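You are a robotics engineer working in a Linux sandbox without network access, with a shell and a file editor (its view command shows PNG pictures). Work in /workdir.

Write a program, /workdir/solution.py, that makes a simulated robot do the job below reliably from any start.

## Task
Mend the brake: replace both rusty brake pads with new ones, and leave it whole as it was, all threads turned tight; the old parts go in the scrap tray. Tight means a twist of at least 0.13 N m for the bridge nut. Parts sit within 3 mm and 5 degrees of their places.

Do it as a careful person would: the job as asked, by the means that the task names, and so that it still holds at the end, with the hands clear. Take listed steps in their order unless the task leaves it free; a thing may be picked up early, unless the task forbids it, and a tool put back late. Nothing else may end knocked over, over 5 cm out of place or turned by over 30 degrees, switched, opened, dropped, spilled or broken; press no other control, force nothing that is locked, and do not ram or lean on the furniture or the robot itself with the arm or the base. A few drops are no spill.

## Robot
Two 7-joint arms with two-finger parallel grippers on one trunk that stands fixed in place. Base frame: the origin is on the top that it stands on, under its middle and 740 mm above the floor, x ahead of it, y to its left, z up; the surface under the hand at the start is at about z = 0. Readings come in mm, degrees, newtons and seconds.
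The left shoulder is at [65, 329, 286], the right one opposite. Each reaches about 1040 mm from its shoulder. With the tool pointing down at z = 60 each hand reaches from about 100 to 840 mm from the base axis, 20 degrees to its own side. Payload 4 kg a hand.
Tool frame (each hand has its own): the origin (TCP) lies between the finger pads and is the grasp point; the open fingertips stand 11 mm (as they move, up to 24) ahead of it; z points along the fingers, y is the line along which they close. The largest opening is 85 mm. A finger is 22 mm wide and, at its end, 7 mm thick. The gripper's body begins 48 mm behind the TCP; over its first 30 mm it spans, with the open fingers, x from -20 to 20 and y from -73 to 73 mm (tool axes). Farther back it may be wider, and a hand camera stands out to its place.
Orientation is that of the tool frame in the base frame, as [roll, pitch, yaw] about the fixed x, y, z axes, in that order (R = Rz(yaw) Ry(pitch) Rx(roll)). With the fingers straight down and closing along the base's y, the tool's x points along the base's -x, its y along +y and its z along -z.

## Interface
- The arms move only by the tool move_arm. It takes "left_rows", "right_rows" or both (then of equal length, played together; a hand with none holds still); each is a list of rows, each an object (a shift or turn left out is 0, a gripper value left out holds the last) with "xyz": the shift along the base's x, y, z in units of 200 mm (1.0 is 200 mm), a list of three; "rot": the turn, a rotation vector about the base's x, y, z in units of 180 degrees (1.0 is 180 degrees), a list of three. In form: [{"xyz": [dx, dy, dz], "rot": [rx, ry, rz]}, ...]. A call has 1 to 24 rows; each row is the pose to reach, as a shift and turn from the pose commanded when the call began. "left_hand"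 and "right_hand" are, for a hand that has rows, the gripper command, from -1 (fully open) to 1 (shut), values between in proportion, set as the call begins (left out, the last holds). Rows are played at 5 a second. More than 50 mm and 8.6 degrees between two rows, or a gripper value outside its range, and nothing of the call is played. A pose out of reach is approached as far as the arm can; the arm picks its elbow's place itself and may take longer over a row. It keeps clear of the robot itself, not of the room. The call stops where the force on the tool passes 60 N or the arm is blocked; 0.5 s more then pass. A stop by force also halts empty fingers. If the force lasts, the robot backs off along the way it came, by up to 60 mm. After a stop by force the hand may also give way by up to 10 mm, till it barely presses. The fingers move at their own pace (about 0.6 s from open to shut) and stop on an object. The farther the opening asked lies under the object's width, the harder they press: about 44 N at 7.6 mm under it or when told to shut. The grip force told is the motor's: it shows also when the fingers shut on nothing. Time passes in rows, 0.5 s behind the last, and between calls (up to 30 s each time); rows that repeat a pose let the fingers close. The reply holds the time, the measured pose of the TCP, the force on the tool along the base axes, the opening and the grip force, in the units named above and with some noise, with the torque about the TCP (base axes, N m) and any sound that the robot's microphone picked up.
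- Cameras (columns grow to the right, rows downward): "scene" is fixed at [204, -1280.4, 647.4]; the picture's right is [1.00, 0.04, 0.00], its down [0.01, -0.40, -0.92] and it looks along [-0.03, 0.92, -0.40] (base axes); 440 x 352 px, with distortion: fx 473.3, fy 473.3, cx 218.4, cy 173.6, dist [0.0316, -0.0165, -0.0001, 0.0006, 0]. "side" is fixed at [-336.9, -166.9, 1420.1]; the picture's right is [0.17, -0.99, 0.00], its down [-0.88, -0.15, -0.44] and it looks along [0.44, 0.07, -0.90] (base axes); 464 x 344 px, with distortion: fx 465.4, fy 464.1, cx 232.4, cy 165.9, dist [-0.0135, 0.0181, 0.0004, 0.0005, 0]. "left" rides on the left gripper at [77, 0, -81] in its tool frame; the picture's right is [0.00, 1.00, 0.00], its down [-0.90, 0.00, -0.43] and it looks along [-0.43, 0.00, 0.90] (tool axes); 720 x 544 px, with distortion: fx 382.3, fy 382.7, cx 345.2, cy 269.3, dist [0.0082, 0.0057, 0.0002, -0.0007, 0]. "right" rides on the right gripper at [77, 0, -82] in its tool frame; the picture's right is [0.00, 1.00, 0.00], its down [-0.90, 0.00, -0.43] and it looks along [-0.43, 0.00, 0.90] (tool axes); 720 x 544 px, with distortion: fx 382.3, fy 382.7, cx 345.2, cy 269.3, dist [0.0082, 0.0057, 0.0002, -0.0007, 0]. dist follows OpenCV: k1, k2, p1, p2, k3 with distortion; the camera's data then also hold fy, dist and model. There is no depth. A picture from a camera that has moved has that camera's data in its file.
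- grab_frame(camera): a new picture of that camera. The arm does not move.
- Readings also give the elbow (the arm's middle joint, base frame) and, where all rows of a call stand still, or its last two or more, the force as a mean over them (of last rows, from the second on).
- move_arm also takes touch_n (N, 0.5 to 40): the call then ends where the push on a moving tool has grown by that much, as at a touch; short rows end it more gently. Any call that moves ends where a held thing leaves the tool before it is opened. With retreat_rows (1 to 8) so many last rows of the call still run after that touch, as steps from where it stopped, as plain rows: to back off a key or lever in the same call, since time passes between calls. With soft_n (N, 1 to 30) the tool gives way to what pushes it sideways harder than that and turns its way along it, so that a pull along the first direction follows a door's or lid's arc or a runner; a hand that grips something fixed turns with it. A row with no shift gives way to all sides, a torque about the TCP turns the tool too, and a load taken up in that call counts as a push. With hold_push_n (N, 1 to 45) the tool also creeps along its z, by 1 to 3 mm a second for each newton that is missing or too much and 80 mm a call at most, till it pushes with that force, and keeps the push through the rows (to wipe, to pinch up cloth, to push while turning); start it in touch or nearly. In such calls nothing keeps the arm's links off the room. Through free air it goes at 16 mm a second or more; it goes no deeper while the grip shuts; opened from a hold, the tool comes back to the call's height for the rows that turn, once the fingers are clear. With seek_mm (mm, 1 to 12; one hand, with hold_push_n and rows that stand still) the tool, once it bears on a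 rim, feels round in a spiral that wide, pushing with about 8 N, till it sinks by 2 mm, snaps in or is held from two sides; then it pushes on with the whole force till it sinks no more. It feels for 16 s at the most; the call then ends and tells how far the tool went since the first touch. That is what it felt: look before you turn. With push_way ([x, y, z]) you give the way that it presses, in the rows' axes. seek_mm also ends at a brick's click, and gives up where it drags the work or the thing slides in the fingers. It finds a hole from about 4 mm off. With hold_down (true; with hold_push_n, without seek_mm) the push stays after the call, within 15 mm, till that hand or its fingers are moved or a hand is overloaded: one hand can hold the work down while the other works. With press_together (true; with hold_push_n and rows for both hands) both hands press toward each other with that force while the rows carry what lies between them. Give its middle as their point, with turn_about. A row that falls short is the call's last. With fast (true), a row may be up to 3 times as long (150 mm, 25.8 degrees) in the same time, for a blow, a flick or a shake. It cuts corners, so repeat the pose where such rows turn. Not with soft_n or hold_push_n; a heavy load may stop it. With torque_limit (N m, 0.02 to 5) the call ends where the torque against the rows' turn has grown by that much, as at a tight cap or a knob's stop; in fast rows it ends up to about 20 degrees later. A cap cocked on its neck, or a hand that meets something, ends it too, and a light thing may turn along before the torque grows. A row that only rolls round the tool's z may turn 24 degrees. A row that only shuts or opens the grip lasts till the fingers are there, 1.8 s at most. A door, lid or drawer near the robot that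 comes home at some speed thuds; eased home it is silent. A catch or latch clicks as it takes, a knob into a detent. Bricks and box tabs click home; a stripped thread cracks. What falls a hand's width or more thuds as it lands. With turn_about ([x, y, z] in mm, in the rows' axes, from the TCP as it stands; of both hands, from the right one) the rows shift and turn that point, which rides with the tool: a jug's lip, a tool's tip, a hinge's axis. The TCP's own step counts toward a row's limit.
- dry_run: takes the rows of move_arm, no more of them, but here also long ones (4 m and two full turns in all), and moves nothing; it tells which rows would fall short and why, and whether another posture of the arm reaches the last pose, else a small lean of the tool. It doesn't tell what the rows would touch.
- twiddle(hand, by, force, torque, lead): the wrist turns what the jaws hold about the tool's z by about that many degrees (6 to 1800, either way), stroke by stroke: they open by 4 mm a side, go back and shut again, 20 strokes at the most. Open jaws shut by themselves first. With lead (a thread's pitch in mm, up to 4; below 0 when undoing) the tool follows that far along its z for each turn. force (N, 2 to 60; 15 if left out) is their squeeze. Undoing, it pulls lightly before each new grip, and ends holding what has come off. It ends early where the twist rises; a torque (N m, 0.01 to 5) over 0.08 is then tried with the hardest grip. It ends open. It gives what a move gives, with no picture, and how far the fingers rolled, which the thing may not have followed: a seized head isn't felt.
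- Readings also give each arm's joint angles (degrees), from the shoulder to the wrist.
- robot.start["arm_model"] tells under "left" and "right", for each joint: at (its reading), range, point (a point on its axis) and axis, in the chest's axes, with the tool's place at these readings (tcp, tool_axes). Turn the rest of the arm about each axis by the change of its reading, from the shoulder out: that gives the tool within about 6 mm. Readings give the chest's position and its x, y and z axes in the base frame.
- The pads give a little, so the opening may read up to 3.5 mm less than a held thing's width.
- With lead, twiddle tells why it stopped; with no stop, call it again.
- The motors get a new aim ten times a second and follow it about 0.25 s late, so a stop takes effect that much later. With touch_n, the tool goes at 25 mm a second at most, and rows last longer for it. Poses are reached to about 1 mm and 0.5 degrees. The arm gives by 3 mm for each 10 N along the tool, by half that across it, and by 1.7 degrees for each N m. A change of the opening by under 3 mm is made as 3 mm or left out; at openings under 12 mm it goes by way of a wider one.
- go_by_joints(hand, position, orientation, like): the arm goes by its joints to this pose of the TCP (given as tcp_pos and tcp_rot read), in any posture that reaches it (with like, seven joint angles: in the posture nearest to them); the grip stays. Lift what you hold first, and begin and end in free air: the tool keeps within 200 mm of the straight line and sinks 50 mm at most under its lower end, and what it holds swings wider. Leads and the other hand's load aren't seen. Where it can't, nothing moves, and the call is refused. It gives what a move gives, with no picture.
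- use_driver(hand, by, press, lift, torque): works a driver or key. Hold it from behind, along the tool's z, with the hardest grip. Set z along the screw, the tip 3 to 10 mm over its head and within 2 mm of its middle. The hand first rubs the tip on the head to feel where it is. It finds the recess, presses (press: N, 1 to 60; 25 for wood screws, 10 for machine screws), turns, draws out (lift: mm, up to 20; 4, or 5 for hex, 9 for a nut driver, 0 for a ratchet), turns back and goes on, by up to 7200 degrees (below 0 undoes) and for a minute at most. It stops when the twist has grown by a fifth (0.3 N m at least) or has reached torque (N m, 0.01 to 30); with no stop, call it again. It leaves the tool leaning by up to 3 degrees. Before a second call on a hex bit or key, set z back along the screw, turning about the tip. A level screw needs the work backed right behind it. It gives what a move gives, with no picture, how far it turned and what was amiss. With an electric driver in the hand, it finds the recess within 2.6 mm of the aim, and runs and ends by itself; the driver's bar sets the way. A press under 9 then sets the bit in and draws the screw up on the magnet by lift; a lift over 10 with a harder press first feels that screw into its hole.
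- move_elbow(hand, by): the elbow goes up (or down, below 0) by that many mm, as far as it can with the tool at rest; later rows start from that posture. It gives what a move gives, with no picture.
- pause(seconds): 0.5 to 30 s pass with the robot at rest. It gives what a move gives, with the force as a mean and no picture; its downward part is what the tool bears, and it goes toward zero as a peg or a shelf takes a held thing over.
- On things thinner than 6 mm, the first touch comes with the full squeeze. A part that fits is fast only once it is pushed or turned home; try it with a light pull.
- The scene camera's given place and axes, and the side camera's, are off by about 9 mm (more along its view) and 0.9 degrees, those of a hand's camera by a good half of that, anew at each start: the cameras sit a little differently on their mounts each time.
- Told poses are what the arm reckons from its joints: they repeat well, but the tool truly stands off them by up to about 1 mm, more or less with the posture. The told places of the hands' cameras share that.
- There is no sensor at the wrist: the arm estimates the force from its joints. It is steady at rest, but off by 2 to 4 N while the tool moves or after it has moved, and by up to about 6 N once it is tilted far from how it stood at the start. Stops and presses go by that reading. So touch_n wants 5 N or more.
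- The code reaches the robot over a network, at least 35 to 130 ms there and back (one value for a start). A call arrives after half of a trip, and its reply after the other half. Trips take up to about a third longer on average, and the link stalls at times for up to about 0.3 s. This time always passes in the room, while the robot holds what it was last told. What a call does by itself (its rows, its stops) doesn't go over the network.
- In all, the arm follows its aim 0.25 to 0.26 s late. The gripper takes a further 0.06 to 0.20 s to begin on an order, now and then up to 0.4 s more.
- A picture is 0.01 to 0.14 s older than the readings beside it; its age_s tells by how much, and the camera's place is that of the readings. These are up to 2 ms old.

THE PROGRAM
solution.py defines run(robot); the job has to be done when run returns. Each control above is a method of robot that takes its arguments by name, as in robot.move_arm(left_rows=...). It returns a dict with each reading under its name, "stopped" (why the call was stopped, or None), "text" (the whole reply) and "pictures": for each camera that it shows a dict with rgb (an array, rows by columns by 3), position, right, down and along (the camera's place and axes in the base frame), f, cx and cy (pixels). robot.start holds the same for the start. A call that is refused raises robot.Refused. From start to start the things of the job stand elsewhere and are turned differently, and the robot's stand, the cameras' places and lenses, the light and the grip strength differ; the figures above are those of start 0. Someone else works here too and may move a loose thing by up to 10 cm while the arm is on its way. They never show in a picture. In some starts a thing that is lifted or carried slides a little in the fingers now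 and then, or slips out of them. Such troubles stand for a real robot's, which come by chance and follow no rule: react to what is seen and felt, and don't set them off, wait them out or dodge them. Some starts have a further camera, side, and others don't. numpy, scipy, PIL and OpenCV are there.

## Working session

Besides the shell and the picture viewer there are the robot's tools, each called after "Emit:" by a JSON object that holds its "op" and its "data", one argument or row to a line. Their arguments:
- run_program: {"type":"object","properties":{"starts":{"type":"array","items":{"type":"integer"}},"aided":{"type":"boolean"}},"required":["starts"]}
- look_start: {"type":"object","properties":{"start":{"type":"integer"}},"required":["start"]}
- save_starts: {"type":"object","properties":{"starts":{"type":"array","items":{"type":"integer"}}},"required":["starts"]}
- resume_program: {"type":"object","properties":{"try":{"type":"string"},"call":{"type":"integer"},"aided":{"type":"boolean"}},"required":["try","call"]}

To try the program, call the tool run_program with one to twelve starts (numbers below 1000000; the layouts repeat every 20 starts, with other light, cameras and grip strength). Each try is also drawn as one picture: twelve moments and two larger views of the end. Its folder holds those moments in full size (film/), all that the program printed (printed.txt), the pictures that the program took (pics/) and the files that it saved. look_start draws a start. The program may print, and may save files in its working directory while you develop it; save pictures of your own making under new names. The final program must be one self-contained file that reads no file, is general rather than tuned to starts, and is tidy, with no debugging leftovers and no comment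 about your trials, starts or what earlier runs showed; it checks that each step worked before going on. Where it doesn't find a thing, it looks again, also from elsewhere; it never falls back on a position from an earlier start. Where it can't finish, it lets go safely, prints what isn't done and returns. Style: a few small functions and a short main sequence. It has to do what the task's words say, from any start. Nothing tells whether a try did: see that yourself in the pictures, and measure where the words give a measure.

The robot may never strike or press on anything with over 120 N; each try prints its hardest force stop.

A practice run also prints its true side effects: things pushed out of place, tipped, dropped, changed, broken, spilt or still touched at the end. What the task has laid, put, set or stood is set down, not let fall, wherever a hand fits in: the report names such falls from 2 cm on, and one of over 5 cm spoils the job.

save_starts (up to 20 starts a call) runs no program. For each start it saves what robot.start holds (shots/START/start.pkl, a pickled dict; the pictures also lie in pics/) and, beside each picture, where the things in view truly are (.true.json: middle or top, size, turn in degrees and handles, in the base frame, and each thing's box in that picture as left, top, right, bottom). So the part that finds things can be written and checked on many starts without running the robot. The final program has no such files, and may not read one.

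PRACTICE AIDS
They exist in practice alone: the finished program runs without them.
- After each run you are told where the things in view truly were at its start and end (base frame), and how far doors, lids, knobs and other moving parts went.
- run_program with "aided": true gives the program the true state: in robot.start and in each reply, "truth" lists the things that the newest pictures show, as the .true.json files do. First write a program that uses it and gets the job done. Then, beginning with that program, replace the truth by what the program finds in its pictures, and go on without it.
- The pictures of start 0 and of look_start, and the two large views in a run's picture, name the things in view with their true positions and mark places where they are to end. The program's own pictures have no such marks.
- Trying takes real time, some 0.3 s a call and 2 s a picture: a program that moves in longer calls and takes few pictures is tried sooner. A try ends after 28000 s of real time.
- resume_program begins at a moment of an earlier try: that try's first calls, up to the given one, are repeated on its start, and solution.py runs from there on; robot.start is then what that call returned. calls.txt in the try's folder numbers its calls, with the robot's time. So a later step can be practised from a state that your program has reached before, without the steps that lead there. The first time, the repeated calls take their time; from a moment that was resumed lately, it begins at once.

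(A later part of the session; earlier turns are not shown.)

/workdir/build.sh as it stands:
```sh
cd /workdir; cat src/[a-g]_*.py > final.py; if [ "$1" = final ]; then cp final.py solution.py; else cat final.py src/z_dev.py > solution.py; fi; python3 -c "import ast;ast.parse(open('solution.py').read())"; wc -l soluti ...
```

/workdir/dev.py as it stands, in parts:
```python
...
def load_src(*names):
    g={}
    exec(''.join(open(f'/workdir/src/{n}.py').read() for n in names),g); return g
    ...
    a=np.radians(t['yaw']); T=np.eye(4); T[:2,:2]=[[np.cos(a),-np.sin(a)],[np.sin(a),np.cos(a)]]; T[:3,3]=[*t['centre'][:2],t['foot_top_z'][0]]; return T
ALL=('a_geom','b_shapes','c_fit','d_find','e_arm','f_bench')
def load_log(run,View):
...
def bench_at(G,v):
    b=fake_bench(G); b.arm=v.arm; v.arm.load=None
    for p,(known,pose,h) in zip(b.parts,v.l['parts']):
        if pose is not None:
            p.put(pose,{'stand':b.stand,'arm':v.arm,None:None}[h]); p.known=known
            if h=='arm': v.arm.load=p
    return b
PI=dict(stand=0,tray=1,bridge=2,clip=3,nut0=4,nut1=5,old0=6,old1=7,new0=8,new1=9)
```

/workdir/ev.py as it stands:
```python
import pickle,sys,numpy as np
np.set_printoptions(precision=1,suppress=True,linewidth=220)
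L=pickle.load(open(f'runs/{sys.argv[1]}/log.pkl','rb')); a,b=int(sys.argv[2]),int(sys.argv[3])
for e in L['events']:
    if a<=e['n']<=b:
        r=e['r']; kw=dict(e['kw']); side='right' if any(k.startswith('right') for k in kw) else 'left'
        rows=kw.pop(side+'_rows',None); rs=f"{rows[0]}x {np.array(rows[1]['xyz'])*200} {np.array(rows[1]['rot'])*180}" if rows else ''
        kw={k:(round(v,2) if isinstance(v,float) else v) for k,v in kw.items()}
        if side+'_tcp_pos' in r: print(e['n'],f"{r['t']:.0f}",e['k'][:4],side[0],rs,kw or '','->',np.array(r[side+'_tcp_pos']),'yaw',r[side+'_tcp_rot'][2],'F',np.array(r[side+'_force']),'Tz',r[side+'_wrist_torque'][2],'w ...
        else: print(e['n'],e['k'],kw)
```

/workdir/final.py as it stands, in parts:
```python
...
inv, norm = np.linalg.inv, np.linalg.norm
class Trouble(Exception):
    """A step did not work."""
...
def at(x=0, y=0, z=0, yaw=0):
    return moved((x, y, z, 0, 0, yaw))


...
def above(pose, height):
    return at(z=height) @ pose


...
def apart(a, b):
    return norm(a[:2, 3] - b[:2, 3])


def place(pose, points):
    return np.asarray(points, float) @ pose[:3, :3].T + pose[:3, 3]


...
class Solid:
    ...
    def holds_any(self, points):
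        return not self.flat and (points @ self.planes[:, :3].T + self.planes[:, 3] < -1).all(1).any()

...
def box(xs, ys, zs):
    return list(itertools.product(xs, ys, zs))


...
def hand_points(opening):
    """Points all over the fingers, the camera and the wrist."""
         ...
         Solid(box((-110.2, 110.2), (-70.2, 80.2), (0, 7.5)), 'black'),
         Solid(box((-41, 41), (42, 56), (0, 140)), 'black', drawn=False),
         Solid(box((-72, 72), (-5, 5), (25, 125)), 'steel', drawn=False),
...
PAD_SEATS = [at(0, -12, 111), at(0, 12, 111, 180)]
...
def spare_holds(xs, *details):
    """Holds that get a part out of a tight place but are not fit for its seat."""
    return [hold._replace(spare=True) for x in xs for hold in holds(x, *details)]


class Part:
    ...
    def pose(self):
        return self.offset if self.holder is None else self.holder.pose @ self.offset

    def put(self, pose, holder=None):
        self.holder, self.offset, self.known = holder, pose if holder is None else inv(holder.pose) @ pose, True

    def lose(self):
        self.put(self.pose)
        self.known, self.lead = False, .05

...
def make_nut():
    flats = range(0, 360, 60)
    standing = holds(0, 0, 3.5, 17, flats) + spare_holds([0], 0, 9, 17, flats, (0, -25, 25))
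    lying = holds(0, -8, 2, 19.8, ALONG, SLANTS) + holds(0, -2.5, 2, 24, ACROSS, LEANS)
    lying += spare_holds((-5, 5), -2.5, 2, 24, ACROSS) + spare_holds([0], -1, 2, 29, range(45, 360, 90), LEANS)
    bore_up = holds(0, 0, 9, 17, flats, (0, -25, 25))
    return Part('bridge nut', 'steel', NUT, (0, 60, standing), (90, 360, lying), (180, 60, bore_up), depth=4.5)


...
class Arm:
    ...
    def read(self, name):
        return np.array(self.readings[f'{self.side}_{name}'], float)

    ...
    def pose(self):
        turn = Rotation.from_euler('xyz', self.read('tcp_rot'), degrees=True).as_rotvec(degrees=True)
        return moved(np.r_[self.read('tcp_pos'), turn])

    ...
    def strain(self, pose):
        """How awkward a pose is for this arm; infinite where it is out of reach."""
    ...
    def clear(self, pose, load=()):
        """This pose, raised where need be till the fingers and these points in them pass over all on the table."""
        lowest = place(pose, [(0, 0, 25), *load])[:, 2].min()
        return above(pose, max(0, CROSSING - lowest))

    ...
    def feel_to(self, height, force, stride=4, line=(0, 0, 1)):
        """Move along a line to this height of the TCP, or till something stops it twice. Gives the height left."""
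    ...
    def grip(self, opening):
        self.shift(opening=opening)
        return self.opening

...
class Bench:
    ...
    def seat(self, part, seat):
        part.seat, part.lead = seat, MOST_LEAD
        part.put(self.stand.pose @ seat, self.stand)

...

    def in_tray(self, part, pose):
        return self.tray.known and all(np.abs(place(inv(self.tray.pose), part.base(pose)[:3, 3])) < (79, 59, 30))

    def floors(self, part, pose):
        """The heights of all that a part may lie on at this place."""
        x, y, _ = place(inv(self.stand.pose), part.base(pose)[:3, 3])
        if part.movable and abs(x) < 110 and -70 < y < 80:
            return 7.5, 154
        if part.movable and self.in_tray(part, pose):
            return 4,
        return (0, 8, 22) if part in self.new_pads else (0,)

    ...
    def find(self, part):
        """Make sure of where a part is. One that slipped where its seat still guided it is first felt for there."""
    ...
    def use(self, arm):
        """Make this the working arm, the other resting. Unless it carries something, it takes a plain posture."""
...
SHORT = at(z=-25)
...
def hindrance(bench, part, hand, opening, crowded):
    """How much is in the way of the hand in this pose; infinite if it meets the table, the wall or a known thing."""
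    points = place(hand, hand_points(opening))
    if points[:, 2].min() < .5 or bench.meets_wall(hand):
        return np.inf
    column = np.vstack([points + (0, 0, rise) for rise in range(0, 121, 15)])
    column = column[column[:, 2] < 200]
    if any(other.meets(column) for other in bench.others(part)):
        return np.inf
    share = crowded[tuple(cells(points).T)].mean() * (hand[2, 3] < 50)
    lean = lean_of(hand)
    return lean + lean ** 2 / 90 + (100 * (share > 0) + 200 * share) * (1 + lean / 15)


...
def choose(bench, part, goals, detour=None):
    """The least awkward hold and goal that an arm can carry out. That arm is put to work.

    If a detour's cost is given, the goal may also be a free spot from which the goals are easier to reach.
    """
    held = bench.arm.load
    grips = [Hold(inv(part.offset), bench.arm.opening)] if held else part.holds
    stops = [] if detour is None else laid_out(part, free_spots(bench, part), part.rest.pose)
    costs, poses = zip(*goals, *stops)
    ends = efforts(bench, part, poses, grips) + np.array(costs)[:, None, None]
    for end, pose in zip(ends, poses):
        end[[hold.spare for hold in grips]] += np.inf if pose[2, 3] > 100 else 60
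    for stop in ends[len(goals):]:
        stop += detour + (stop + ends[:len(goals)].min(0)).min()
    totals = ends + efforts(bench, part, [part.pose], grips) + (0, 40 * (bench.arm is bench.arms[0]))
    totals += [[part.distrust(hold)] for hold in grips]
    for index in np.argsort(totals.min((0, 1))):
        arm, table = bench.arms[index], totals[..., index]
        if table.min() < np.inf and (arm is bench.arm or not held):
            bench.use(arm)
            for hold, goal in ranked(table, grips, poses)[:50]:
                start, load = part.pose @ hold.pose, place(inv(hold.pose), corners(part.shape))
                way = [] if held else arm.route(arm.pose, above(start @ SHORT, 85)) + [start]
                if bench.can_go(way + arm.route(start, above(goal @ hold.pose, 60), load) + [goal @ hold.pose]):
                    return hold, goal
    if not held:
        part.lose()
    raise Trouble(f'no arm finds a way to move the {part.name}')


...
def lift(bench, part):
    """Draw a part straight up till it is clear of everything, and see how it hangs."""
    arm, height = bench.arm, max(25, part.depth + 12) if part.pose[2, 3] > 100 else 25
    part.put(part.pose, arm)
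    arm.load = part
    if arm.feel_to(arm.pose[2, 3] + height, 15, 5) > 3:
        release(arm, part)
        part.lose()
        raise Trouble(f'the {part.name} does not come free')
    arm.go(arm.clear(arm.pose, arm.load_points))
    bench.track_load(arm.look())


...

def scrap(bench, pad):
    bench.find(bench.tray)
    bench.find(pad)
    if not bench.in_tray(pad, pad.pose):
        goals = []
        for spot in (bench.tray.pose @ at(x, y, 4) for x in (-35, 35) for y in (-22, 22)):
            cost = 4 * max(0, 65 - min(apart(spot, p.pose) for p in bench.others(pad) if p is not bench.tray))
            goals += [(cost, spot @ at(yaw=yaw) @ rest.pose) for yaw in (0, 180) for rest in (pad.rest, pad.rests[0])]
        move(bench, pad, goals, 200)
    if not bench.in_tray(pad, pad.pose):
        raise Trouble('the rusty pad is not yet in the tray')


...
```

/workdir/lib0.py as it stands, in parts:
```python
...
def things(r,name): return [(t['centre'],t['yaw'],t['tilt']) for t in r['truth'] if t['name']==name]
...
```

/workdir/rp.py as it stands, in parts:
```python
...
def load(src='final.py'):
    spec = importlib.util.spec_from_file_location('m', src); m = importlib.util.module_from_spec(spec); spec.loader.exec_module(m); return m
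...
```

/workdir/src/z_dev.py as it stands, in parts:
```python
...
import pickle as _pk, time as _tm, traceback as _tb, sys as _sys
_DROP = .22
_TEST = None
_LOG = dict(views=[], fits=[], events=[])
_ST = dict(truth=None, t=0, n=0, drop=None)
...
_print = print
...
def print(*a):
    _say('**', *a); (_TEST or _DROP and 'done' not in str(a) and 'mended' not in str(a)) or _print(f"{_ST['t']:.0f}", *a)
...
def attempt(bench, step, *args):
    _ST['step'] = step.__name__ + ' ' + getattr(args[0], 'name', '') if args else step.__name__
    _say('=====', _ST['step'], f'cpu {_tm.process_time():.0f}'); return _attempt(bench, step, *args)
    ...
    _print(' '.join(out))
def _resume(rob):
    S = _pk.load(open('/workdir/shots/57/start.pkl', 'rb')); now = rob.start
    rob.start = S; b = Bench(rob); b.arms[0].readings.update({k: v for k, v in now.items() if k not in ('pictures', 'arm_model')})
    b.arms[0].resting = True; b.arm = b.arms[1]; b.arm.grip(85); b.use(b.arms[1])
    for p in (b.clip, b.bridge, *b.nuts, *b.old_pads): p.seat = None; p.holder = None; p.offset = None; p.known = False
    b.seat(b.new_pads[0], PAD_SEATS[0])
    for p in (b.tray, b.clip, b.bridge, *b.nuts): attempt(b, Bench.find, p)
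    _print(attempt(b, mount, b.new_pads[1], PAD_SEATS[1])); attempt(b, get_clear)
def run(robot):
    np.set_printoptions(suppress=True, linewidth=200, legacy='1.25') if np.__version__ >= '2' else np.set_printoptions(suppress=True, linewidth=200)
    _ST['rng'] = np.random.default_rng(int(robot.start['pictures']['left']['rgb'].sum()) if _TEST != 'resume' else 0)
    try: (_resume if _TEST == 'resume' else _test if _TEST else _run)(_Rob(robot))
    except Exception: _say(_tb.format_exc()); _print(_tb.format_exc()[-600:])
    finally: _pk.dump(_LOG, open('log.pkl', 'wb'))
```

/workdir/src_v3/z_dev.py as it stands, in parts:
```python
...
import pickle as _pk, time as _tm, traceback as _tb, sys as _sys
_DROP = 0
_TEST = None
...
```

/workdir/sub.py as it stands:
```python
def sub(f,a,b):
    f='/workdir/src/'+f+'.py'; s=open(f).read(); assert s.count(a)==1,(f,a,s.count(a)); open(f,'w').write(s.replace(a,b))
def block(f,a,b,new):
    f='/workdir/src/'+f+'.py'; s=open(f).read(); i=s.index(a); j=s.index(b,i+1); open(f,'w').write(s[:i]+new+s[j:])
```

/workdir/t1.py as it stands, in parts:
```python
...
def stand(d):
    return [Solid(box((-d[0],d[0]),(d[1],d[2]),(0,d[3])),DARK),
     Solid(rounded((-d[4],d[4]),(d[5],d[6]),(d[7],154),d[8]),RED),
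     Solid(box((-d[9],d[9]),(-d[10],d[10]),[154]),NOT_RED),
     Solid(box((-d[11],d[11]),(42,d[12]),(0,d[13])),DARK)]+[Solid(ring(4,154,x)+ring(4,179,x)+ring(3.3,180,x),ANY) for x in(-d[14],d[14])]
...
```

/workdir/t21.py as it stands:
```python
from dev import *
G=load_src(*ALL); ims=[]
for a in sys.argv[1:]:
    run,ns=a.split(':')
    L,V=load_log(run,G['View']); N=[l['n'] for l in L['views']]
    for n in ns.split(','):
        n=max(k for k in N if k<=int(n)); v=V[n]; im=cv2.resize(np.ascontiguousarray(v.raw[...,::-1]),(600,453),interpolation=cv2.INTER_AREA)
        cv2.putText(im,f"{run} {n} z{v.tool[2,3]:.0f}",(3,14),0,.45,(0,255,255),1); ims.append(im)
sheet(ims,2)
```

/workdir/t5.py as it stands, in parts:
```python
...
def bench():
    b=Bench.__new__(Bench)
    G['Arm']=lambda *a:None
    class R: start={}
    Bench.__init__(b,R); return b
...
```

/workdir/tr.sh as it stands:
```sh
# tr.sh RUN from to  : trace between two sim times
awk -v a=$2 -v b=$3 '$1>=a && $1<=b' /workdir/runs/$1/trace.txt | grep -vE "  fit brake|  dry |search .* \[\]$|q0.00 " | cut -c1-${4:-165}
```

```bash
cd /workdir; grep -c INJECTED runs/032_*/trace.txt | tr '\n' ' '; echo; awk '/INJECTED DROP new/{f=1} f' runs/032_start8/trace.txt | grep -E "\*\*|INJ|measure|choose|MOVED|!!" | cut -c1-150 | head -20; echo; grep -E "\*\*|INJ|MOVED|leant" runs/032_start14/trace.txt | cut -c1-130
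```

```text
runs/032_start1/trace.txt:8 runs/032_start10/trace.txt:2 runs/032_start14/trace.txt:6 runs/032_start17/trace.txt:0 runs/032_start3/trace.txt:2 runs/032_start5/trace.txt:4 runs/032_start8/trace.txt:2 runs/032_start9/trace.txt:2 
573 #332 INJECTED DROP new pad [ 88 -17 235]
575 #333   !! heard: thud
576 #334 ** the new pad was dropped for the test
587 #348 measure new pad 1.73 tilt 0 [98 -2 14] err [ 0.6 -0.7 -0.5] rest2 TILT 90
592 #351 ** no arm finds a way to move the new pad
611 #364 measure new pad 1.74 tilt 0 [98 -2 14] err [ 0.5 -0.5 -0.5] rest2 TILT 90
615 #367 ** no arm finds a way to move the new pad
635 #380 measure new pad 1.85 tilt 0 [98 -2 14] err [ 0.3 -0.6 -0.5] rest2 TILT 90
638 #383 ** no arm finds a way to move the new pad
659 #396 measure new pad 1.80 tilt 0 [98 -2 14] err [ 0.3 -0.7 -0.5] rest2 TILT 90
662 #399 ** no arm finds a way to move the new pad
681 #412 measure new pad 1.75 tilt 0 [98 -2 14] err [ 0.3 -0.8 -0.5] rest2 TILT 90
685 #415 ** no arm finds a way to move the new pad
705 #428 measure new pad 1.82 tilt 0 [98 -2 14] err [ 0.6 -0.9 -0.5] rest2 TILT 90
709 #431 ** no arm finds a way to move the new pad
729 #444 measure new pad 1.75 tilt 0 [98 -2 14] err [ 0.4 -0.7 -0.5] rest2 TILT 90
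732 #447 ** no arm finds a way to move the new pad
753 #460 measure new pad 1.75 tilt 0 [98 -2 14] err [ 0.3 -0.9 -0.5] rest2 TILT 90
757 #463 ** no arm finds a way to move the new pad
778 #476 measure new pad 1.81 tilt 0 [98 -2 14] err [ 0.2 -1.  -0.5] rest2 TILT 90

335 #160 INJECTED DROP bridge nut [  1  49 235]
337 #162 ** the bridge nut was dropped for the test
509 #318 ** the fingers did not shut squarely on the bridge nut
789 #602 ** the fingers did not shut squarely on the bridge nut
833 #635 INJECTED DROP bridge [-171  179  192]
835 #637 ** the bridge was dropped for the test
1048 #773 ** the new pad does not lie as it did
1064 #781 ** the new pad does not lie as it did
1476 #1011 INJECTED DROP bridge nut [-120  179  148]
1478 #1013 ** the bridge nut was dropped for the test
1587 #1091 INJECTED DROP bridge nut [-60 116 236]
1589 #1093 ** the bridge nut was dropped for the test
1709 #1202 ** the bridge nut does not lie as it did
1778 #1243 INJECTED DROP bridge nut [-43 101 193]
1780 #1245 ** the bridge nut was dropped for the test
1928 #1334 INJECTED DROP bridge nut [-39 181 192]
1930 #1336 ** the bridge nut was dropped for the test
2140 #1463 ** the brake is mended
```

```bash
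cd /workdir; sh tr.sh 032_start14 335 800 150 | grep -E "measure|choose|\*\*|took|=====" | awk '!/measure/ || $6>0.75' | head -24; python3 t21.py 032_start8:345,348 032_start14:305,309
```

```text
337 #162 ** the bridge nut was dropped for the test
354 #176 measure bridge nut 0.82 tilt 0 [  3  56 154] err [ 4.  -6.5 16. ] 9.5
475 #288 measure bridge nut 0.85 tilt 0 [  2  59 154] err [ 7.  -6.2 16. ] -6.0
494 #308 choose left bridge nut w17 rest0>0 lean 0>0 twist 20 -2 [  2  59 154] [-120  180    0] cpu 49
509 #318 ** the fingers did not shut squarely on the bridge nut
627 #431 measure bridge nut 0.81 tilt 0 [  5  59 154] err [ 6.8 -6.9 16. ] -5.3
633 #437 measure bridge nut 0.84 tilt 0 [  4  58 154] err [ 6.2 -6.1 16. ] -6.7
651 #457 measure bridge nut 0.80 tilt 0 [  5  55 154] err [ 3.4 -6.9 16. ] -7.7
665 #472 measure bridge nut 0.76 tilt 0 [  6  54 154] err [ 2.6 -7.8 16. ] 1.4
757 #581 measure bridge nut 0.87 tilt 0 [  4  55 154] err [ 3.3 -5.7 16. ] 1.2
774 #592 choose left bridge nut w17 rest0>0 lean 0>0 twist -33 -2 [  4  55 154] [-120  180    0] cpu 119
789 #602 ** the fingers did not shut squarely on the bridge nut
```

View /workdir/v/o.png

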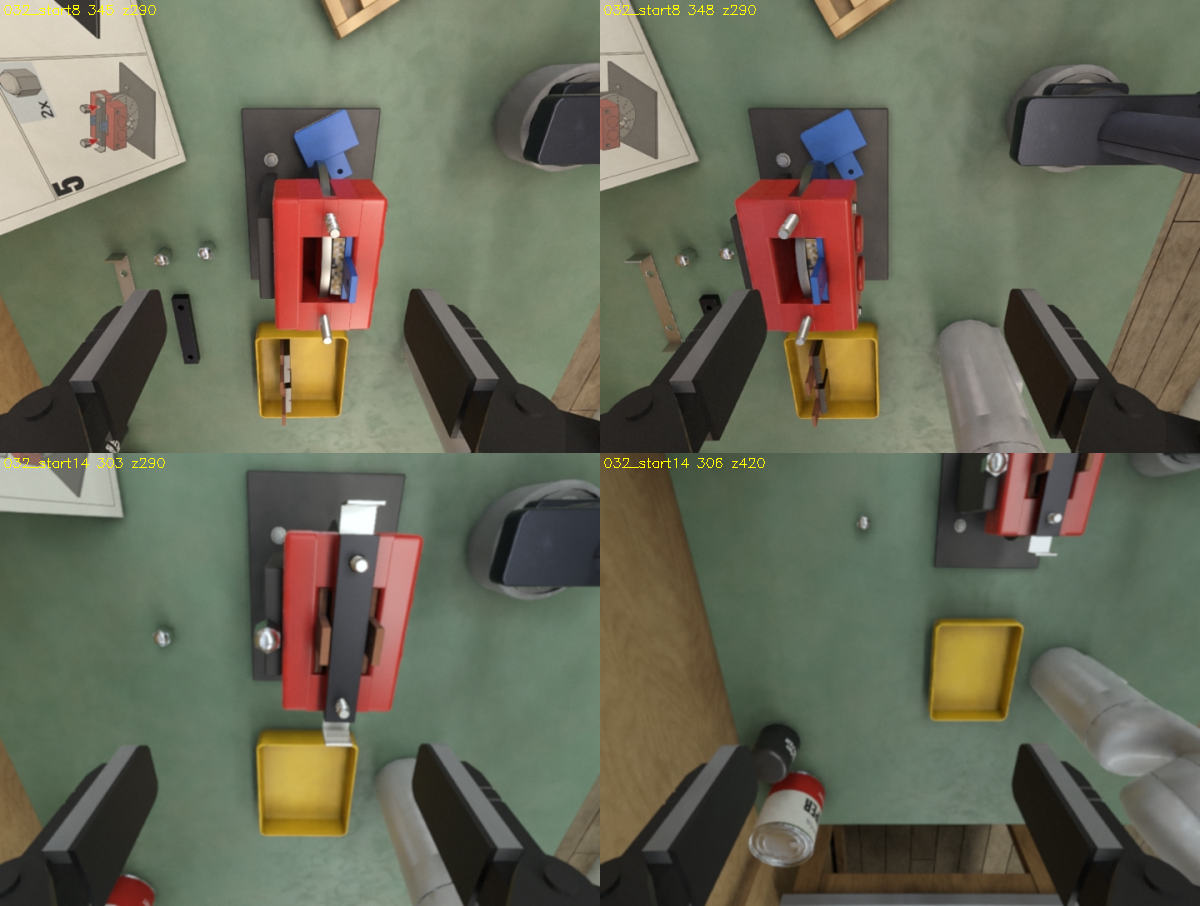

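```bash
cd /workdir; grep -E "dry" runs/032_start8/trace.txt | tail -3 | cut -c1-200; cat > t36.py <<'E'
from dev import *
G=load_src(*ALL,'g_job'); inv=np.linalg.inv
L,V=load_log(sys.argv[1],G['View']); v=V[int(sys.argv[2])]; b=bench_at(G,v); part=b.parts[PI[sys.argv[3]]]
arms=[]
for s in (1,-1):
    a=G['Arm'].__new__(G['Arm']); a.sign=s; a.shoulder=np.array([65,329.*s,286]); arms.append(a)
print((inv(b.stand.pose)@part.pose).round(2))
for h in part.holds:
    hand=part.pose@h.pose; pts=G['place'](hand,G['hand_points'](h.opening)); col=np.vstack([pts+(0,0,r) for r in range(0,121,15)]); col=col[col[:,2]<200]
    P=G['place'](inv(b.stand.pose),col); P0=G['place'](inv(b.stand.pose),pts)
    hit=[i for i,s in enumerate(G['STAND']) if s.holds_any(P)]; hit0=[i for i,s in enumerate(G['STAND']) if s.holds_any(P0)]
    if h.width in (60,40) : print(h.width,(inv(b.stand.pose)@hand)[:3,3].round(),'z',(inv(b.stand.pose)@hand)[:3,2].round(1),'strain',[round(a.strain(hand)+a.strain(a.clear(hand)),0) for a in arms],'low',pts[:,2].min().round(),hit,hit0) if len(hit)<2 and len(hit0)<1 else 0
E
python3 t36.py 032_start8 351 new1
```

```text
71 #43   dry left hand would fall short: row 4 (row 4: joint 6, 7 at its end (1 is at the shoulder); short by 2.0 mm and 10.0 degrees; another posture of the arm reaches the last pose)
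216 #114   dry left hand would fall short: row 4 (row 4: joint 6, 7 at its end (1 is at the shoulder); short by 4.0 mm and 35.0 degrees; another posture of the arm reaches the last pose)
224 #121   dry left hand would fall short: row 4 (row 4: joint 6, 7 at its end (1 is at the shoulder); short by 62.0 mm and 112.0 degrees; another posture of the arm reaches the last pose)
[[-0.43 -0.   -0.9  97.8 ]
 [ 0.9  -0.   -0.43 -1.7 ]
 [ 0.   -1.    0.   14.16]
 [ 0.    0.    0.    1.  ]]
60 [87. -7. 35.] z [-0.6 -0.3 -0.8] strain [np.float64(125.0), np.float64(8.0)] low 14.0 [0] []
60 [89. -6. 33.] z [-0.7 -0.3 -0.6] strain [np.float64(126.0), np.float64(9.0)] low 14.0 [0] []
60 [87. -7. 35.] z [-0.6 -0.3 -0.8] strain [np.float64(0.0), np.float64(10.0)] low 14.0 [0] []
60 [89. -6. 33.] z [-0.7 -0.3 -0.6] strain [np.float64(0.0), np.float64(9.0)] low 9.0 [0] []
40 [ 94. -40.  35.] z [-0.3  0.6 -0.8] strain [np.float64(12.0), np.float64(46.0)] low 11.0 [0] []
40 [ 95. -42.  33.] z [-0.3  0.7 -0.6] strain [np.float64(20.0), np.float64(64.0)] low 11.0 [0] []
40 [ 93. -37.  35.] z [-0.1  0.3 -0.9] strain [np.float64(7.0), np.float64(21.0)] low 11.0 [0] []
40 [ 94. -40.  35.] z [-0.3  0.6 -0.8] strain [np.float64(6.0), np.float64(49.0)] low 11.0 [0] []
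40 [ 95. -42.  33.] z [-0.3  0.7 -0.6] strain [np.float64(5.0), np.float64(66.0)] low 9.0 [0] []
```

```bash
cd /workdir; python3 - <<'E'
from sub import *
sub('b_shapes',"box((-41, 41), (42, 56), (0, 140))","box((-41, 41), (42, 56), (0, 138))")
sub('f_bench',"            return 7.5, 154\n","            return (7.5, 138) if y > 43 else (7.5, 154)\n")
sub('f_bench','''    def in_tray(self, part, pose):
''','''    def under_brake(self, pose):
        """Whether this is low down by the brake, where the caliper may hang over things."""
        return pose[2, 3] < 60 and apart(pose, self.stand.pose) < 140

    def in_tray(self, part, pose):
''')
sub('g_job','''    column = np.vstack([points + (0, 0, rise) for rise in range(0, 121, 15)])
''','''    foot = place(hand @ SHORT, hand_points(opening)) if bench.under_brake(hand) else points
    column = np.vstack([points] + [foot + (0, 0, rise) for rise in range(0, 121, 15)])
''')
sub('g_job','''    """Draw a part straight up till it is clear of everything, and see how it hangs."""
    arm, height = bench.arm, max(25, part.depth + 12) if part.pose[2, 3] > 100 else 25
''','''    """Draw a part up, and out from under the caliper, till it is clear of everything. See how it hangs."""
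    arm, height = bench.arm, max(25, part.depth + 12) if part.pose[2, 3] > 100 else 25
    outward = (arm.pose - bench.stand.pose)[:2, 3] if bench.under_brake(arm.pose) else None
''')
sub('g_job','''        raise Trouble(f'the {part.name} does not come free')
''','''        raise Trouble(f'the {part.name} does not come free')
    if outward is not None:
        arm.feel_to(arm.pose[2, 3] + 20, 15, 5, (*3 * outward / norm(outward), 1))
''')
sub('g_job','''def scrap(bench, pad):
    bench.find(bench.tray)
    bench.find(pad)
    if not bench.in_tray(pad, pad.pose):
''','''def scrap(bench, pad):
    """Set a pad down in the tray. One that fell in is laid down anew, unless the fingers cannot get at it."""
    bench.find(bench.tray)
    bench.find(pad)
    if pad.holder is not bench.tray and (len(pad.missed) < 3 or not bench.in_tray(pad, pad.pose)):
''')
sub('g_job','''    if not held:
        part.lose()
    raise Trouble(f'no arm finds''','''    if not held:
        part.missed.append(grips[0])
        part.lose()
    raise Trouble(f'no arm finds''')
s=open('src/z_dev.py').read(); a=s.index('def _resume'); b=s.index('def run(robot)')
s=s[:a]+'''_RES = (8, 0, 'newpad')
def _resume(rob):
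    S = _pk.load(open(f'/workdir/shots/{_RES[0]}/start.pkl', 'rb')); now = rob.start
    rob.start = S; b = Bench(rob); b.arms[0].readings.update({k: v for k, v in now.items() if k not in ('pictures', 'arm_model', 'truth')})
    b.arms[1 - _RES[1]].resting = True; b.arm = b.arms[_RES[1]]; b.arm.grip(85); b.use(b.arm)
    def gone(*ps):
        for p in ps: p.seat = None; p.holder = None; p.offset = None; p.known = False
    if _RES[2] == 'nut':
        gone(*b.nuts); b.nuts[0].put(b.stand.pose @ at(0, 50, 230)); b.nuts[0].lose()
        _print(attempt(b, remove_nut, b.nuts[0]))
    else:
        gone(b.clip, b.bridge, *b.nuts)
        for p in (b.tray, b.clip, b.bridge, *b.nuts): attempt(b, Bench.find, p)
    if _RES[2] == 'newpad':
        gone(*b.old_pads); b.seat(b.new_pads[0], PAD_SEATS[0])
        _print(attempt(b, mount, b.new_pads[1], PAD_SEATS[1]))
    if _RES[2] == 'tray':
        b.old_pads[0].put(above(b.tray.pose, 200)); b.old_pads[0].lose()
        _print(attempt(b, scrap, b.old_pads[0]))
    attempt(b, get_clear)
'''+s[b:]
s=s.replace("_DROP = .22","_DROP = 0").replace("_TEST = None\n_LOG","_TEST = 'resume'\n_LOG")
open('src/z_dev.py','w').write(s)
E
sh build.sh; ls shots | tr '\n' ' '; python3 t36.py 032_start8 351 new1 | head -0; sed -n 334,342p runs/032_start8/calls.txt | tr '\n' ';'; echo; grep -A3 "INJECTED DROP rusty" runs/032_start1/trace.txt | cut -c1-120; sed -n 162,168p runs/032_start14/calls.txt | tr '\n' ';'
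```

```text
1658 solution.py
0 1 10 11 12 13 14 15 16 17 18 19 2 3 4 5 57 6 7 8 9 334 575.8 s move_arm;335 577.0 s move_arm;336 577.8 s move_arm;337 578.8 s move_arm;338 580.6 s go_by_joints;339 581.4 s go_by_joints;340 581.5 s dry_run;341 583.8 s move_arm;342 583.9 s grab_frame;
438 #233 INJECTED DROP rusty pad [-233   34  193]
438 #234 MOVED scrap tray [160.0, 170.0, 18.0] [159.0, 165.0, 18.0] -90.0
439 #234   !! heard: thud
440 #235 ** the rusty pad was dropped for the test
162 336.9 s move_arm;163 337.9 s move_arm;164 339.1 s move_arm;165 340.3 s move_arm;166 345.4 s go_by_joints;167 346.2 s go_by_joints;168 346.2 s dry_run;Exception ignored on flushing sys.stdout:
BrokenPipeError: [Errno 32] Broken pipe
```

Emit:
{"op": "resume_program", "data": {
  "try": "032_start8",
  "call": 339,
  "aided": true
}}

```text
start 8: the program ran to its end; ended at 994 s after 283 calls; force stops 0; side effects: none; picture: runs/033_start8/film.png
truly, at the start (base frame, mm): new brake pad middle [183.0, -148.0, 42.0], turned -60.0 degrees; new brake pad middle [231.0, -120.0, 42.0], turned -60.0 degrees; pad retainer clip middle [250.0, 100.0, 164.0], turned -90.0 degrees; black caliper bridge middle [250.0, 100.0, 162.0], turned -90.0 degrees; bridge nut middle [250.0, 147.0, 180.0], turned -90.0 degrees; bridge nut middle [250.0, 53.0, 180.0], turned -90.0 degrees; rusty brake pad middle [238.0, 100.0, 145.0], turned -90.0 degrees; rusty brake pad middle [262.0, 100.0, 145.0], turned 90.0 degrees; scrap top [260.0, 370.0, 4.0], turned -90.0 degrees; brake stand middle [255.0, 100.0, 90.0], turned -90.0 degrees; brake leaflet middle [524.0, -146.0, 133.0], turned -81.0 degrees; slotted pad block middle [207.0, -134.0, 11.0], turned -60.0 degrees; scrap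 tray middle [260.0, 370.0, 18.0], turned -90.0 degrees
truly, at the end (base frame, mm): new brake pad middle [267.0, 99.0, 145.0], turned 92.0 degrees; new brake pad middle [244.0, 97.0, 145.0], turned -88.0 degrees; pad retainer clip middle [499.0, 247.0, 10.0], turned -89.0 degrees; black caliper bridge middle [429.0, 298.0, 6.0], turned -89.0 degrees; bridge nut middle [383.0, 160.0, 12.0], turned 160.0 degrees; bridge nut middle [440.0, 169.0, 12.0], turned 60.0 degrees; rusty brake pad middle [282.0, 405.0, 38.0], turned 90.0 degrees; rusty brake pad middle [283.0, 339.0, 38.0], turned 90.0 degrees; scrap top [260.0, 370.0, 4.0], turned -90.0 degrees; brake stand middle [260.0, 98.0, 90.0], turned -88.0 degrees
True
```

```bash
cd /workdir; awk '/mount new pad/{f=1} f' runs/033_start8/trace.txt | grep -E "\*\*|choose|MOVED|!!|took|insert|measure" | cut -c1-150 | head -30; sed -i "s/^_RES = .*/_RES = (14, 0, 'nut')/" src/z_dev.py; sh build.sh
```

```text
734 #130 measure new pad 1.82 tilt 0 [98 -2 15] err [ 0.5 -0.5 -0.5] rest2 TILT 90
748 #135 choose left new pad w40 rest2>2 lean 20>20 twist -73 -37 [98 -2 15] [-379  197    7] cpu 33
765 #146 ** the fingers did not shut squarely on the new pad
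766 #148 MOVED brake stand [254.0, 99.0, 90.0] [260.0, 98.0, 90.0] -88.0
791 #161 measure new pad 1.84 tilt 0 [105   7  15] err [-0.2 -0.7 -0.5] rest2 TILT 90
806 #166 choose left new pad w60 rest2>2 lean 40>40 twist -5 48 [105   7  15] [-384  180    7] cpu 43
820 #176   took new pad 60.0 [ 0.3 -0.1 -0.5]
827 #179   !! left hand out of reach, approached as far as the arm can: row 4 (row 4: joint 6 at its end (1 is at the shoulder); short by 7.0 mm and 0
827 #179 ** the left arm did not get to [249. -55. 263.]
827 #180   !! left hand out of reach, approached as far as the arm can: row 1 (row 1: joint 6 at its end (1 is at the shoulder); short by 4.0 mm and 1
828 #181   !! left hand out of reach, approached as far as the arm can: row 1 (row 1: joint 6 at its end (1 is at the shoulder); short by 8.0 mm and 0
829 #182   !! left hand out of reach, approached as far as the arm can: row 1 (row 1: joint 6 at its end (1 is at the shoulder); short by 7.0 mm and 0
830 #183   !! left hand out of reach, approached as far as the arm can: row 1 (row 1: joint 6 at its end (1 is at the shoulder); short by 4.0 mm and 1
831 #184   !! left hand out of reach, approached as far as the arm can: row 2 (row 2: joint 6 at its end (1 is at the shoulder); short by 5.0 mm and 1
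832 #185   !! left hand out of reach, approached as far as the arm can: row 1 (row 1: joint 6 at its end (1 is at the shoulder); short by 32.0 mm and 
837 #190 choose left new pad w60 rest2>2 lean 0>40 twist -71 -122 [-97 150 412] [-173  271    7] cpu 43
863 #203 choose left new pad w24 rest2>2 lean 0>0 twist -147 46 [-174  274    7] [-379  197    7] cpu 50
878 #213   took new pad 24.0 [ 0.  -1.5  1. ]
913 #231 choose left new pad w24 rest2>0 lean 40>50 twist 79 54 [-379  197    7] [-310  270    0] cpu 56
928 #241   took new pad 24.0 [ 1.  -2.8  2.8]
953 #255 choose left new pad w5 rest0>0 lean 0>0 twist -10 -41 [-308  271    0] [  0  12 111] cpu 59
966 #265   took new pad 4.8 [ 1.5 -1.2  1.1]
984 #276 inserted new pad 111.6 [-1.2 -4.   1.2]
1658 solution.py
```

Emit:
{"op": "resume_program", "data": {
  "try": "032_start14",
  "call": 167,
  "aided": true
}}

```text
start 14: the program ran to its end; ended at 434 s after 71 calls; force stops 0; side effects: none; picture: runs/034_start14/film.png
truly, at the start (base frame, mm): new brake pad middle [94.0, -185.0, 42.0], turned -52.0 degrees; new brake pad middle [138.0, -151.0, 42.0], turned -52.0 degrees; pad retainer clip middle [200.0, 50.0, 164.0], turned -90.0 degrees; black caliper bridge middle [200.0, 50.0, 162.0], turned -90.0 degrees; bridge nut middle [200.0, 97.0, 180.0], turned -90.0 degrees; bridge nut middle [200.0, 3.0, 180.0], turned -90.0 degrees; rusty brake pad middle [188.0, 50.0, 145.0], turned -90.0 degrees; rusty brake pad middle [212.0, 50.0, 145.0], turned 90.0 degrees; scrap top [210.0, 320.0, 4.0], turned -90.0 degrees; black spin-on filter middle [550.0, 470.0, 41.0], turned -90.0 degrees; brake stand middle [205.0, 50.0, 90.0], turned -90.0 degrees; caliper paint can middle [530.0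, 600.0, 63.0], turned -90.0 degrees; brake leaflet middle [489.0, -233.0, 133.0], turned -92.0 degrees
truly, at the end (base frame, mm): new brake pad middle [94.0, -185.0, 42.0], turned -52.0 degrees; new brake pad middle [138.0, -151.0, 42.0], turned -52.0 degrees; pad retainer clip middle [198.0, 51.0, 164.0], turned -91.0 degrees; black caliper bridge middle [198.0, 51.0, 162.0], turned -91.0 degrees; bridge nut middle [378.0, 101.0, 12.0], turned 61.0 degrees; bridge nut middle [251.0, 54.0, 150.0], turned 0.0 degrees; rusty brake pad middle [187.0, 51.0, 145.0], turned -91.0 degrees; rusty brake pad middle [210.0, 51.0, 145.0], turned 89.0 degrees; scrap top [210.0, 320.0, 4.0], turned -90.0 degrees; brake stand middle [203.0, 51.0, 90.0], turned -91.0 degrees
True
```

```bash
cd /workdir; python3 ev.py 033_start8 137 149 | cut -c1-190; python3 - <<'E'
from sub import *
sub('z_dev',"gone(*b.nuts); b.nuts[0]","gone(*b.nuts); b.nuts[1].put(at(378, 101, 0, 31)); b.nuts[0]")
E
sh build.sh
```

```text
137 grab_frame {'camera': 'left'}
138 754 move l 1x [ 0.5  0.4 -1.5] [ 0.   0.  -0.2]  -> [203.5   2.5 142.8] yaw -154.7 F [-1.1 -1.7  2. ] Tz -0.01 w 46.4 
139 758 move l 14x [ -0.   -0.  -68.4] [-0. -0. -0.] {'touch_n': 10} -> [203.5   2.8  74.3] yaw -154.6 F [0.8 0.5 2.2] Tz -0.13 w 46.4 
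140 grab_frame {'camera': 'left'}
141 758 move l 1x [ 0.7  0.2 -1.7] [ 0.  0. -0.]  -> [204.5   2.9  72.1] yaw -154.6 F [ 0.5 -0.1  2.8] Tz -0.19 w 46.4 
142 760 move l 3x [ -0.   -0.  -12.5] [-0. -0. -0.] {'touch_n': 10} -> [203.8   3.   60.1] yaw -154.6 F [ 0.2 -1.6  2.7] Tz -0.02 w 46.4 
143 762 move l 6x [  7.9   3.7 -24. ] [0. 0. 0.] {'touch_n': 10} -> [211.2   7.2  37.7] yaw -154.6 F [-1.  -2.4  5.2] Tz 0.12 w 46.8 
144 762 move l 1x [ 0.5  0.3 -1.6] [0. 0. 0.] {'touch_n': 10} -> [212.5   7.   36. ] yaw -154.6 F [-0.6 -1.4  4.5] Tz 0.16 w 46.4 
145 763 move l 1x [-0.6 -0.4  0.1] [-0.1  0.1 -0.1]  -> [212.5   7.   36. ] yaw -154.7 F [-0.5 -1.3  4.5] Tz 0.15 w 46.4 
146 765 move l 1x [0. 0. 0.] [0. 0. 0.] {'left_hand': 1.0} -> [211.8   6.   37.2] yaw -154.6 F [-1.4 -1.8  6.2] Tz 0.06 w 43.2 
147 766 move l 1x [0. 0. 0.] [0. 0. 0.] {'left_hand': -0.3} -> [211.7   6.2  37.2] yaw -154.6 F [-0.7 -2.6  0.1] Tz 0.08 w 55.6 
148 776 move l 23x [  0.    0.  242.8] [0. 0. 0.] {'touch_n': 20} -> [212.3   6.5 277.7] yaw -154.6 F [-1.  -2.1  0.8] Tz -0.15 w 55.6 
149 777 move l 1x [0.  0.  2.3] [0. 0. 0.] {'touch_n': 20} -> [212.    6.4 279.4] yaw -154.7 F [-0.5 -1.5  0.5] Tz -0.1 w 55.6 
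1658 solution.py
```

Emit:
{"op": "resume_program", "data": {
  "try": "032_start14",
  "call": 167,
  "aided": true
}}

```text
start 14: the program ran to its end; ended at 595 s after 205 calls; force stops 0; side effects: none; picture: runs/035_start14/film.png
truly, at the start (base frame, mm): new brake pad middle [94.0, -185.0, 42.0], turned -52.0 degrees; new brake pad middle [138.0, -151.0, 42.0], turned -52.0 degrees; pad retainer clip middle [200.0, 50.0, 164.0], turned -90.0 degrees; black caliper bridge middle [200.0, 50.0, 162.0], turned -90.0 degrees; bridge nut middle [200.0, 97.0, 180.0], turned -90.0 degrees; bridge nut middle [200.0, 3.0, 180.0], turned -90.0 degrees; rusty brake pad middle [188.0, 50.0, 145.0], turned -90.0 degrees; rusty brake pad middle [212.0, 50.0, 145.0], turned 90.0 degrees; scrap top [210.0, 320.0, 4.0], turned -90.0 degrees; black spin-on filter middle [550.0, 470.0, 41.0], turned -90.0 degrees; brake stand middle [205.0, 50.0, 90.0], turned -90.0 degrees; caliper paint can middle [530.0, 600.0, 63.0], turned -90.0 degrees; brake leaflet middle [489.0, -233.0, 133.0], turned -92.0 degrees
truly, at the end (base frame, mm): new brake pad middle [94.0, -185.0, 42.0], turned -52.0 degrees; new brake pad middle [138.0, -151.0, 42.0], turned -52.0 degrees; pad retainer clip middle [198.0, 51.0, 164.0], turned -91.0 degrees; black caliper bridge middle [198.0, 51.0, 162.0], turned -91.0 degrees; bridge nut middle [378.0, 101.0, 12.0], turned 61.0 degrees; bridge nut middle [251.0, 54.0, 150.0], turned 0.0 degrees; rusty brake pad middle [187.0, 51.0, 145.0], turned -91.0 degrees; rusty brake pad middle [210.0, 51.0, 145.0], turned 89.0 degrees; scrap top [210.0, 320.0, 4.0], turned -90.0 degrees; brake stand middle [203.0, 51.0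, 90.0], turned -91.0 degrees
False
```

```bash
cd /workdir; grep -E "measure|\*\*" runs/035_start14/trace.txt | cut -c1-120 | awk '$6>0.6 || /\*\*/' | head; grep -E "measure" runs/035_start14/trace.txt | head -2 | cut -c1-100; grep -E "search" runs/035_start14/trace.txt | head -3 | cut -c1-200
```

```text
376 #23 measure bridge nut 1.46 tilt 0 [ -4  52 138] err [-0.3 -0.1  0. ] 0.0
380 #26 ** no arm finds a way to move the bridge nut
395 #39 measure bridge nut 1.48 tilt 0 [ -4  52 138] err [-0.5  0.2  0. ] 0.9
399 #42 ** no arm finds a way to move the bridge nut
414 #55 measure bridge nut 1.36 tilt 0 [ -4  52 138] err [-0.5 -0.3  0. ] 0.4
418 #58 ** no arm finds a way to move the bridge nut
432 #71 measure bridge nut 1.44 tilt 0 [ -4  52 138] err [-0.4  0.2  0. ] 1.0
436 #74 ** no arm finds a way to move the bridge nut
451 #87 measure bridge nut 1.35 tilt 0 [ -4  53 138] err [-0.1 -0.1  0. ] 2.0
455 #90 ** no arm finds a way to move the bridge nut
376 #23 measure bridge nut 1.46 tilt 0 [ -4  52 138] err [-0.3 -0.1  0. ] 0.0
395 #39 measure bridge nut 1.48 tilt 0 [ -4  52 138] err [-0.5  0.2  0. ] 0.9
351 #4   search brake at  [(1.23, '[ 9.  -1.2  9.7] 0.7'), (1.22, '[ 9.  -1.2  9.8] 0.7')]
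372 #17   search bridge nut at [  0  50 400] [(1.09, '[-2.  -6.  13.7] -29.8'), (1.05, '[ -2.4 -11.3  33.6] -30.0')]
391 #33   search bridge nut at [ -4  52 399] [(1.06, '[-0.6 -5.1 12.9] 29.6'), (0.98, '[ -0.8 -10.   34.4] 20.3')]
```

```bash
cd /workdir; python3 - <<'E'
from sub import *
sub('b_shapes','''spare_holds([0], 0, 9, 17, flats, (0, -25, 25))
''','''spare_holds([0], 0, 9, 17, flats, (0, -25, 25))
    standing += spare_holds([0], 0, 15.5, 18, flats)
''')
E
sh build.sh; sed -n 236,242p runs/032_start1/calls.txt | tr '\n' ';'
```

```text
1659 solution.py
236 440.9 s move_arm;237 445.7 s move_arm;238 447.1 s move_arm;239 450.0 s go_by_joints;240 451.6 s go_by_joints;241 451.9 s dry_run;242 454.2 s move_arm;
```

Emit:
{"op": "resume_program", "data": {
  "try": "032_start14",
  "call": 167,
  "aided": true
}}

```text
start 14: the program ran to its end; ended at 424 s after 54 calls; force stops 0; side effects: none; picture: runs/036_start14/film.png
truly, at the start (base frame, mm): new brake pad middle [94.0, -185.0, 42.0], turned -52.0 degrees; new brake pad middle [138.0, -151.0, 42.0], turned -52.0 degrees; pad retainer clip middle [200.0, 50.0, 164.0], turned -90.0 degrees; black caliper bridge middle [200.0, 50.0, 162.0], turned -90.0 degrees; bridge nut middle [200.0, 97.0, 180.0], turned -90.0 degrees; bridge nut middle [200.0, 3.0, 180.0], turned -90.0 degrees; rusty brake pad middle [188.0, 50.0, 145.0], turned -90.0 degrees; rusty brake pad middle [212.0, 50.0, 145.0], turned 90.0 degrees; scrap top [210.0, 320.0, 4.0], turned -90.0 degrees; black spin-on filter middle [550.0, 470.0, 41.0], turned -90.0 degrees; brake stand middle [205.0, 50.0, 90.0], turned -90.0 degrees; caliper paint can middle [530.0, 600.0, 63.0], turned -90.0 degrees;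 brake leaflet middle [489.0, -233.0, 133.0], turned -92.0 degrees
truly, at the end (base frame, mm): new brake pad middle [94.0, -185.0, 42.0], turned -52.0 degrees; new brake pad middle [138.0, -151.0, 42.0], turned -52.0 degrees; pad retainer clip middle [198.0, 51.0, 164.0], turned -91.0 degrees; black caliper bridge middle [198.0, 51.0, 162.0], turned -91.0 degrees; bridge nut middle [378.0, 101.0, 12.0], turned 61.0 degrees; bridge nut middle [378.0, 177.0, 12.0], turned -1.0 degrees; rusty brake pad middle [187.0, 51.0, 145.0], turned -91.0 degrees; rusty brake pad middle [210.0, 50.0, 145.0], turned 89.0 degrees; scrap top [210.0, 320.0, 4.0], turned -90.0 degrees; brake stand middle [203.0, 51.0, 90.0], turned -91.0 degrees
True
```

```bash
cd /workdir; sed -i "s/^_RES = .*/_RES = (1, 0, 'tray')/" src/z_dev.py; sh build.sh; grep -E "measure|\*\*|choose|took" $(ls -d runs/*_start14 | tail -1)/trace.txt | cut -c1-130 | head
```

```text
1659 solution.py
375 #23 measure bridge nut 1.37 tilt 0 [ -4  52 138] err [-0.6 -0.1  0. ] 1.5
386 #28 choose left bridge nut w18 rest0>0 lean 0>0 twist 28 -4 [ -4  52 138] [-130  180    0] cpu 8
398 #38   took bridge nut 16.7 [-1.2 -0.6  6. ]
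```

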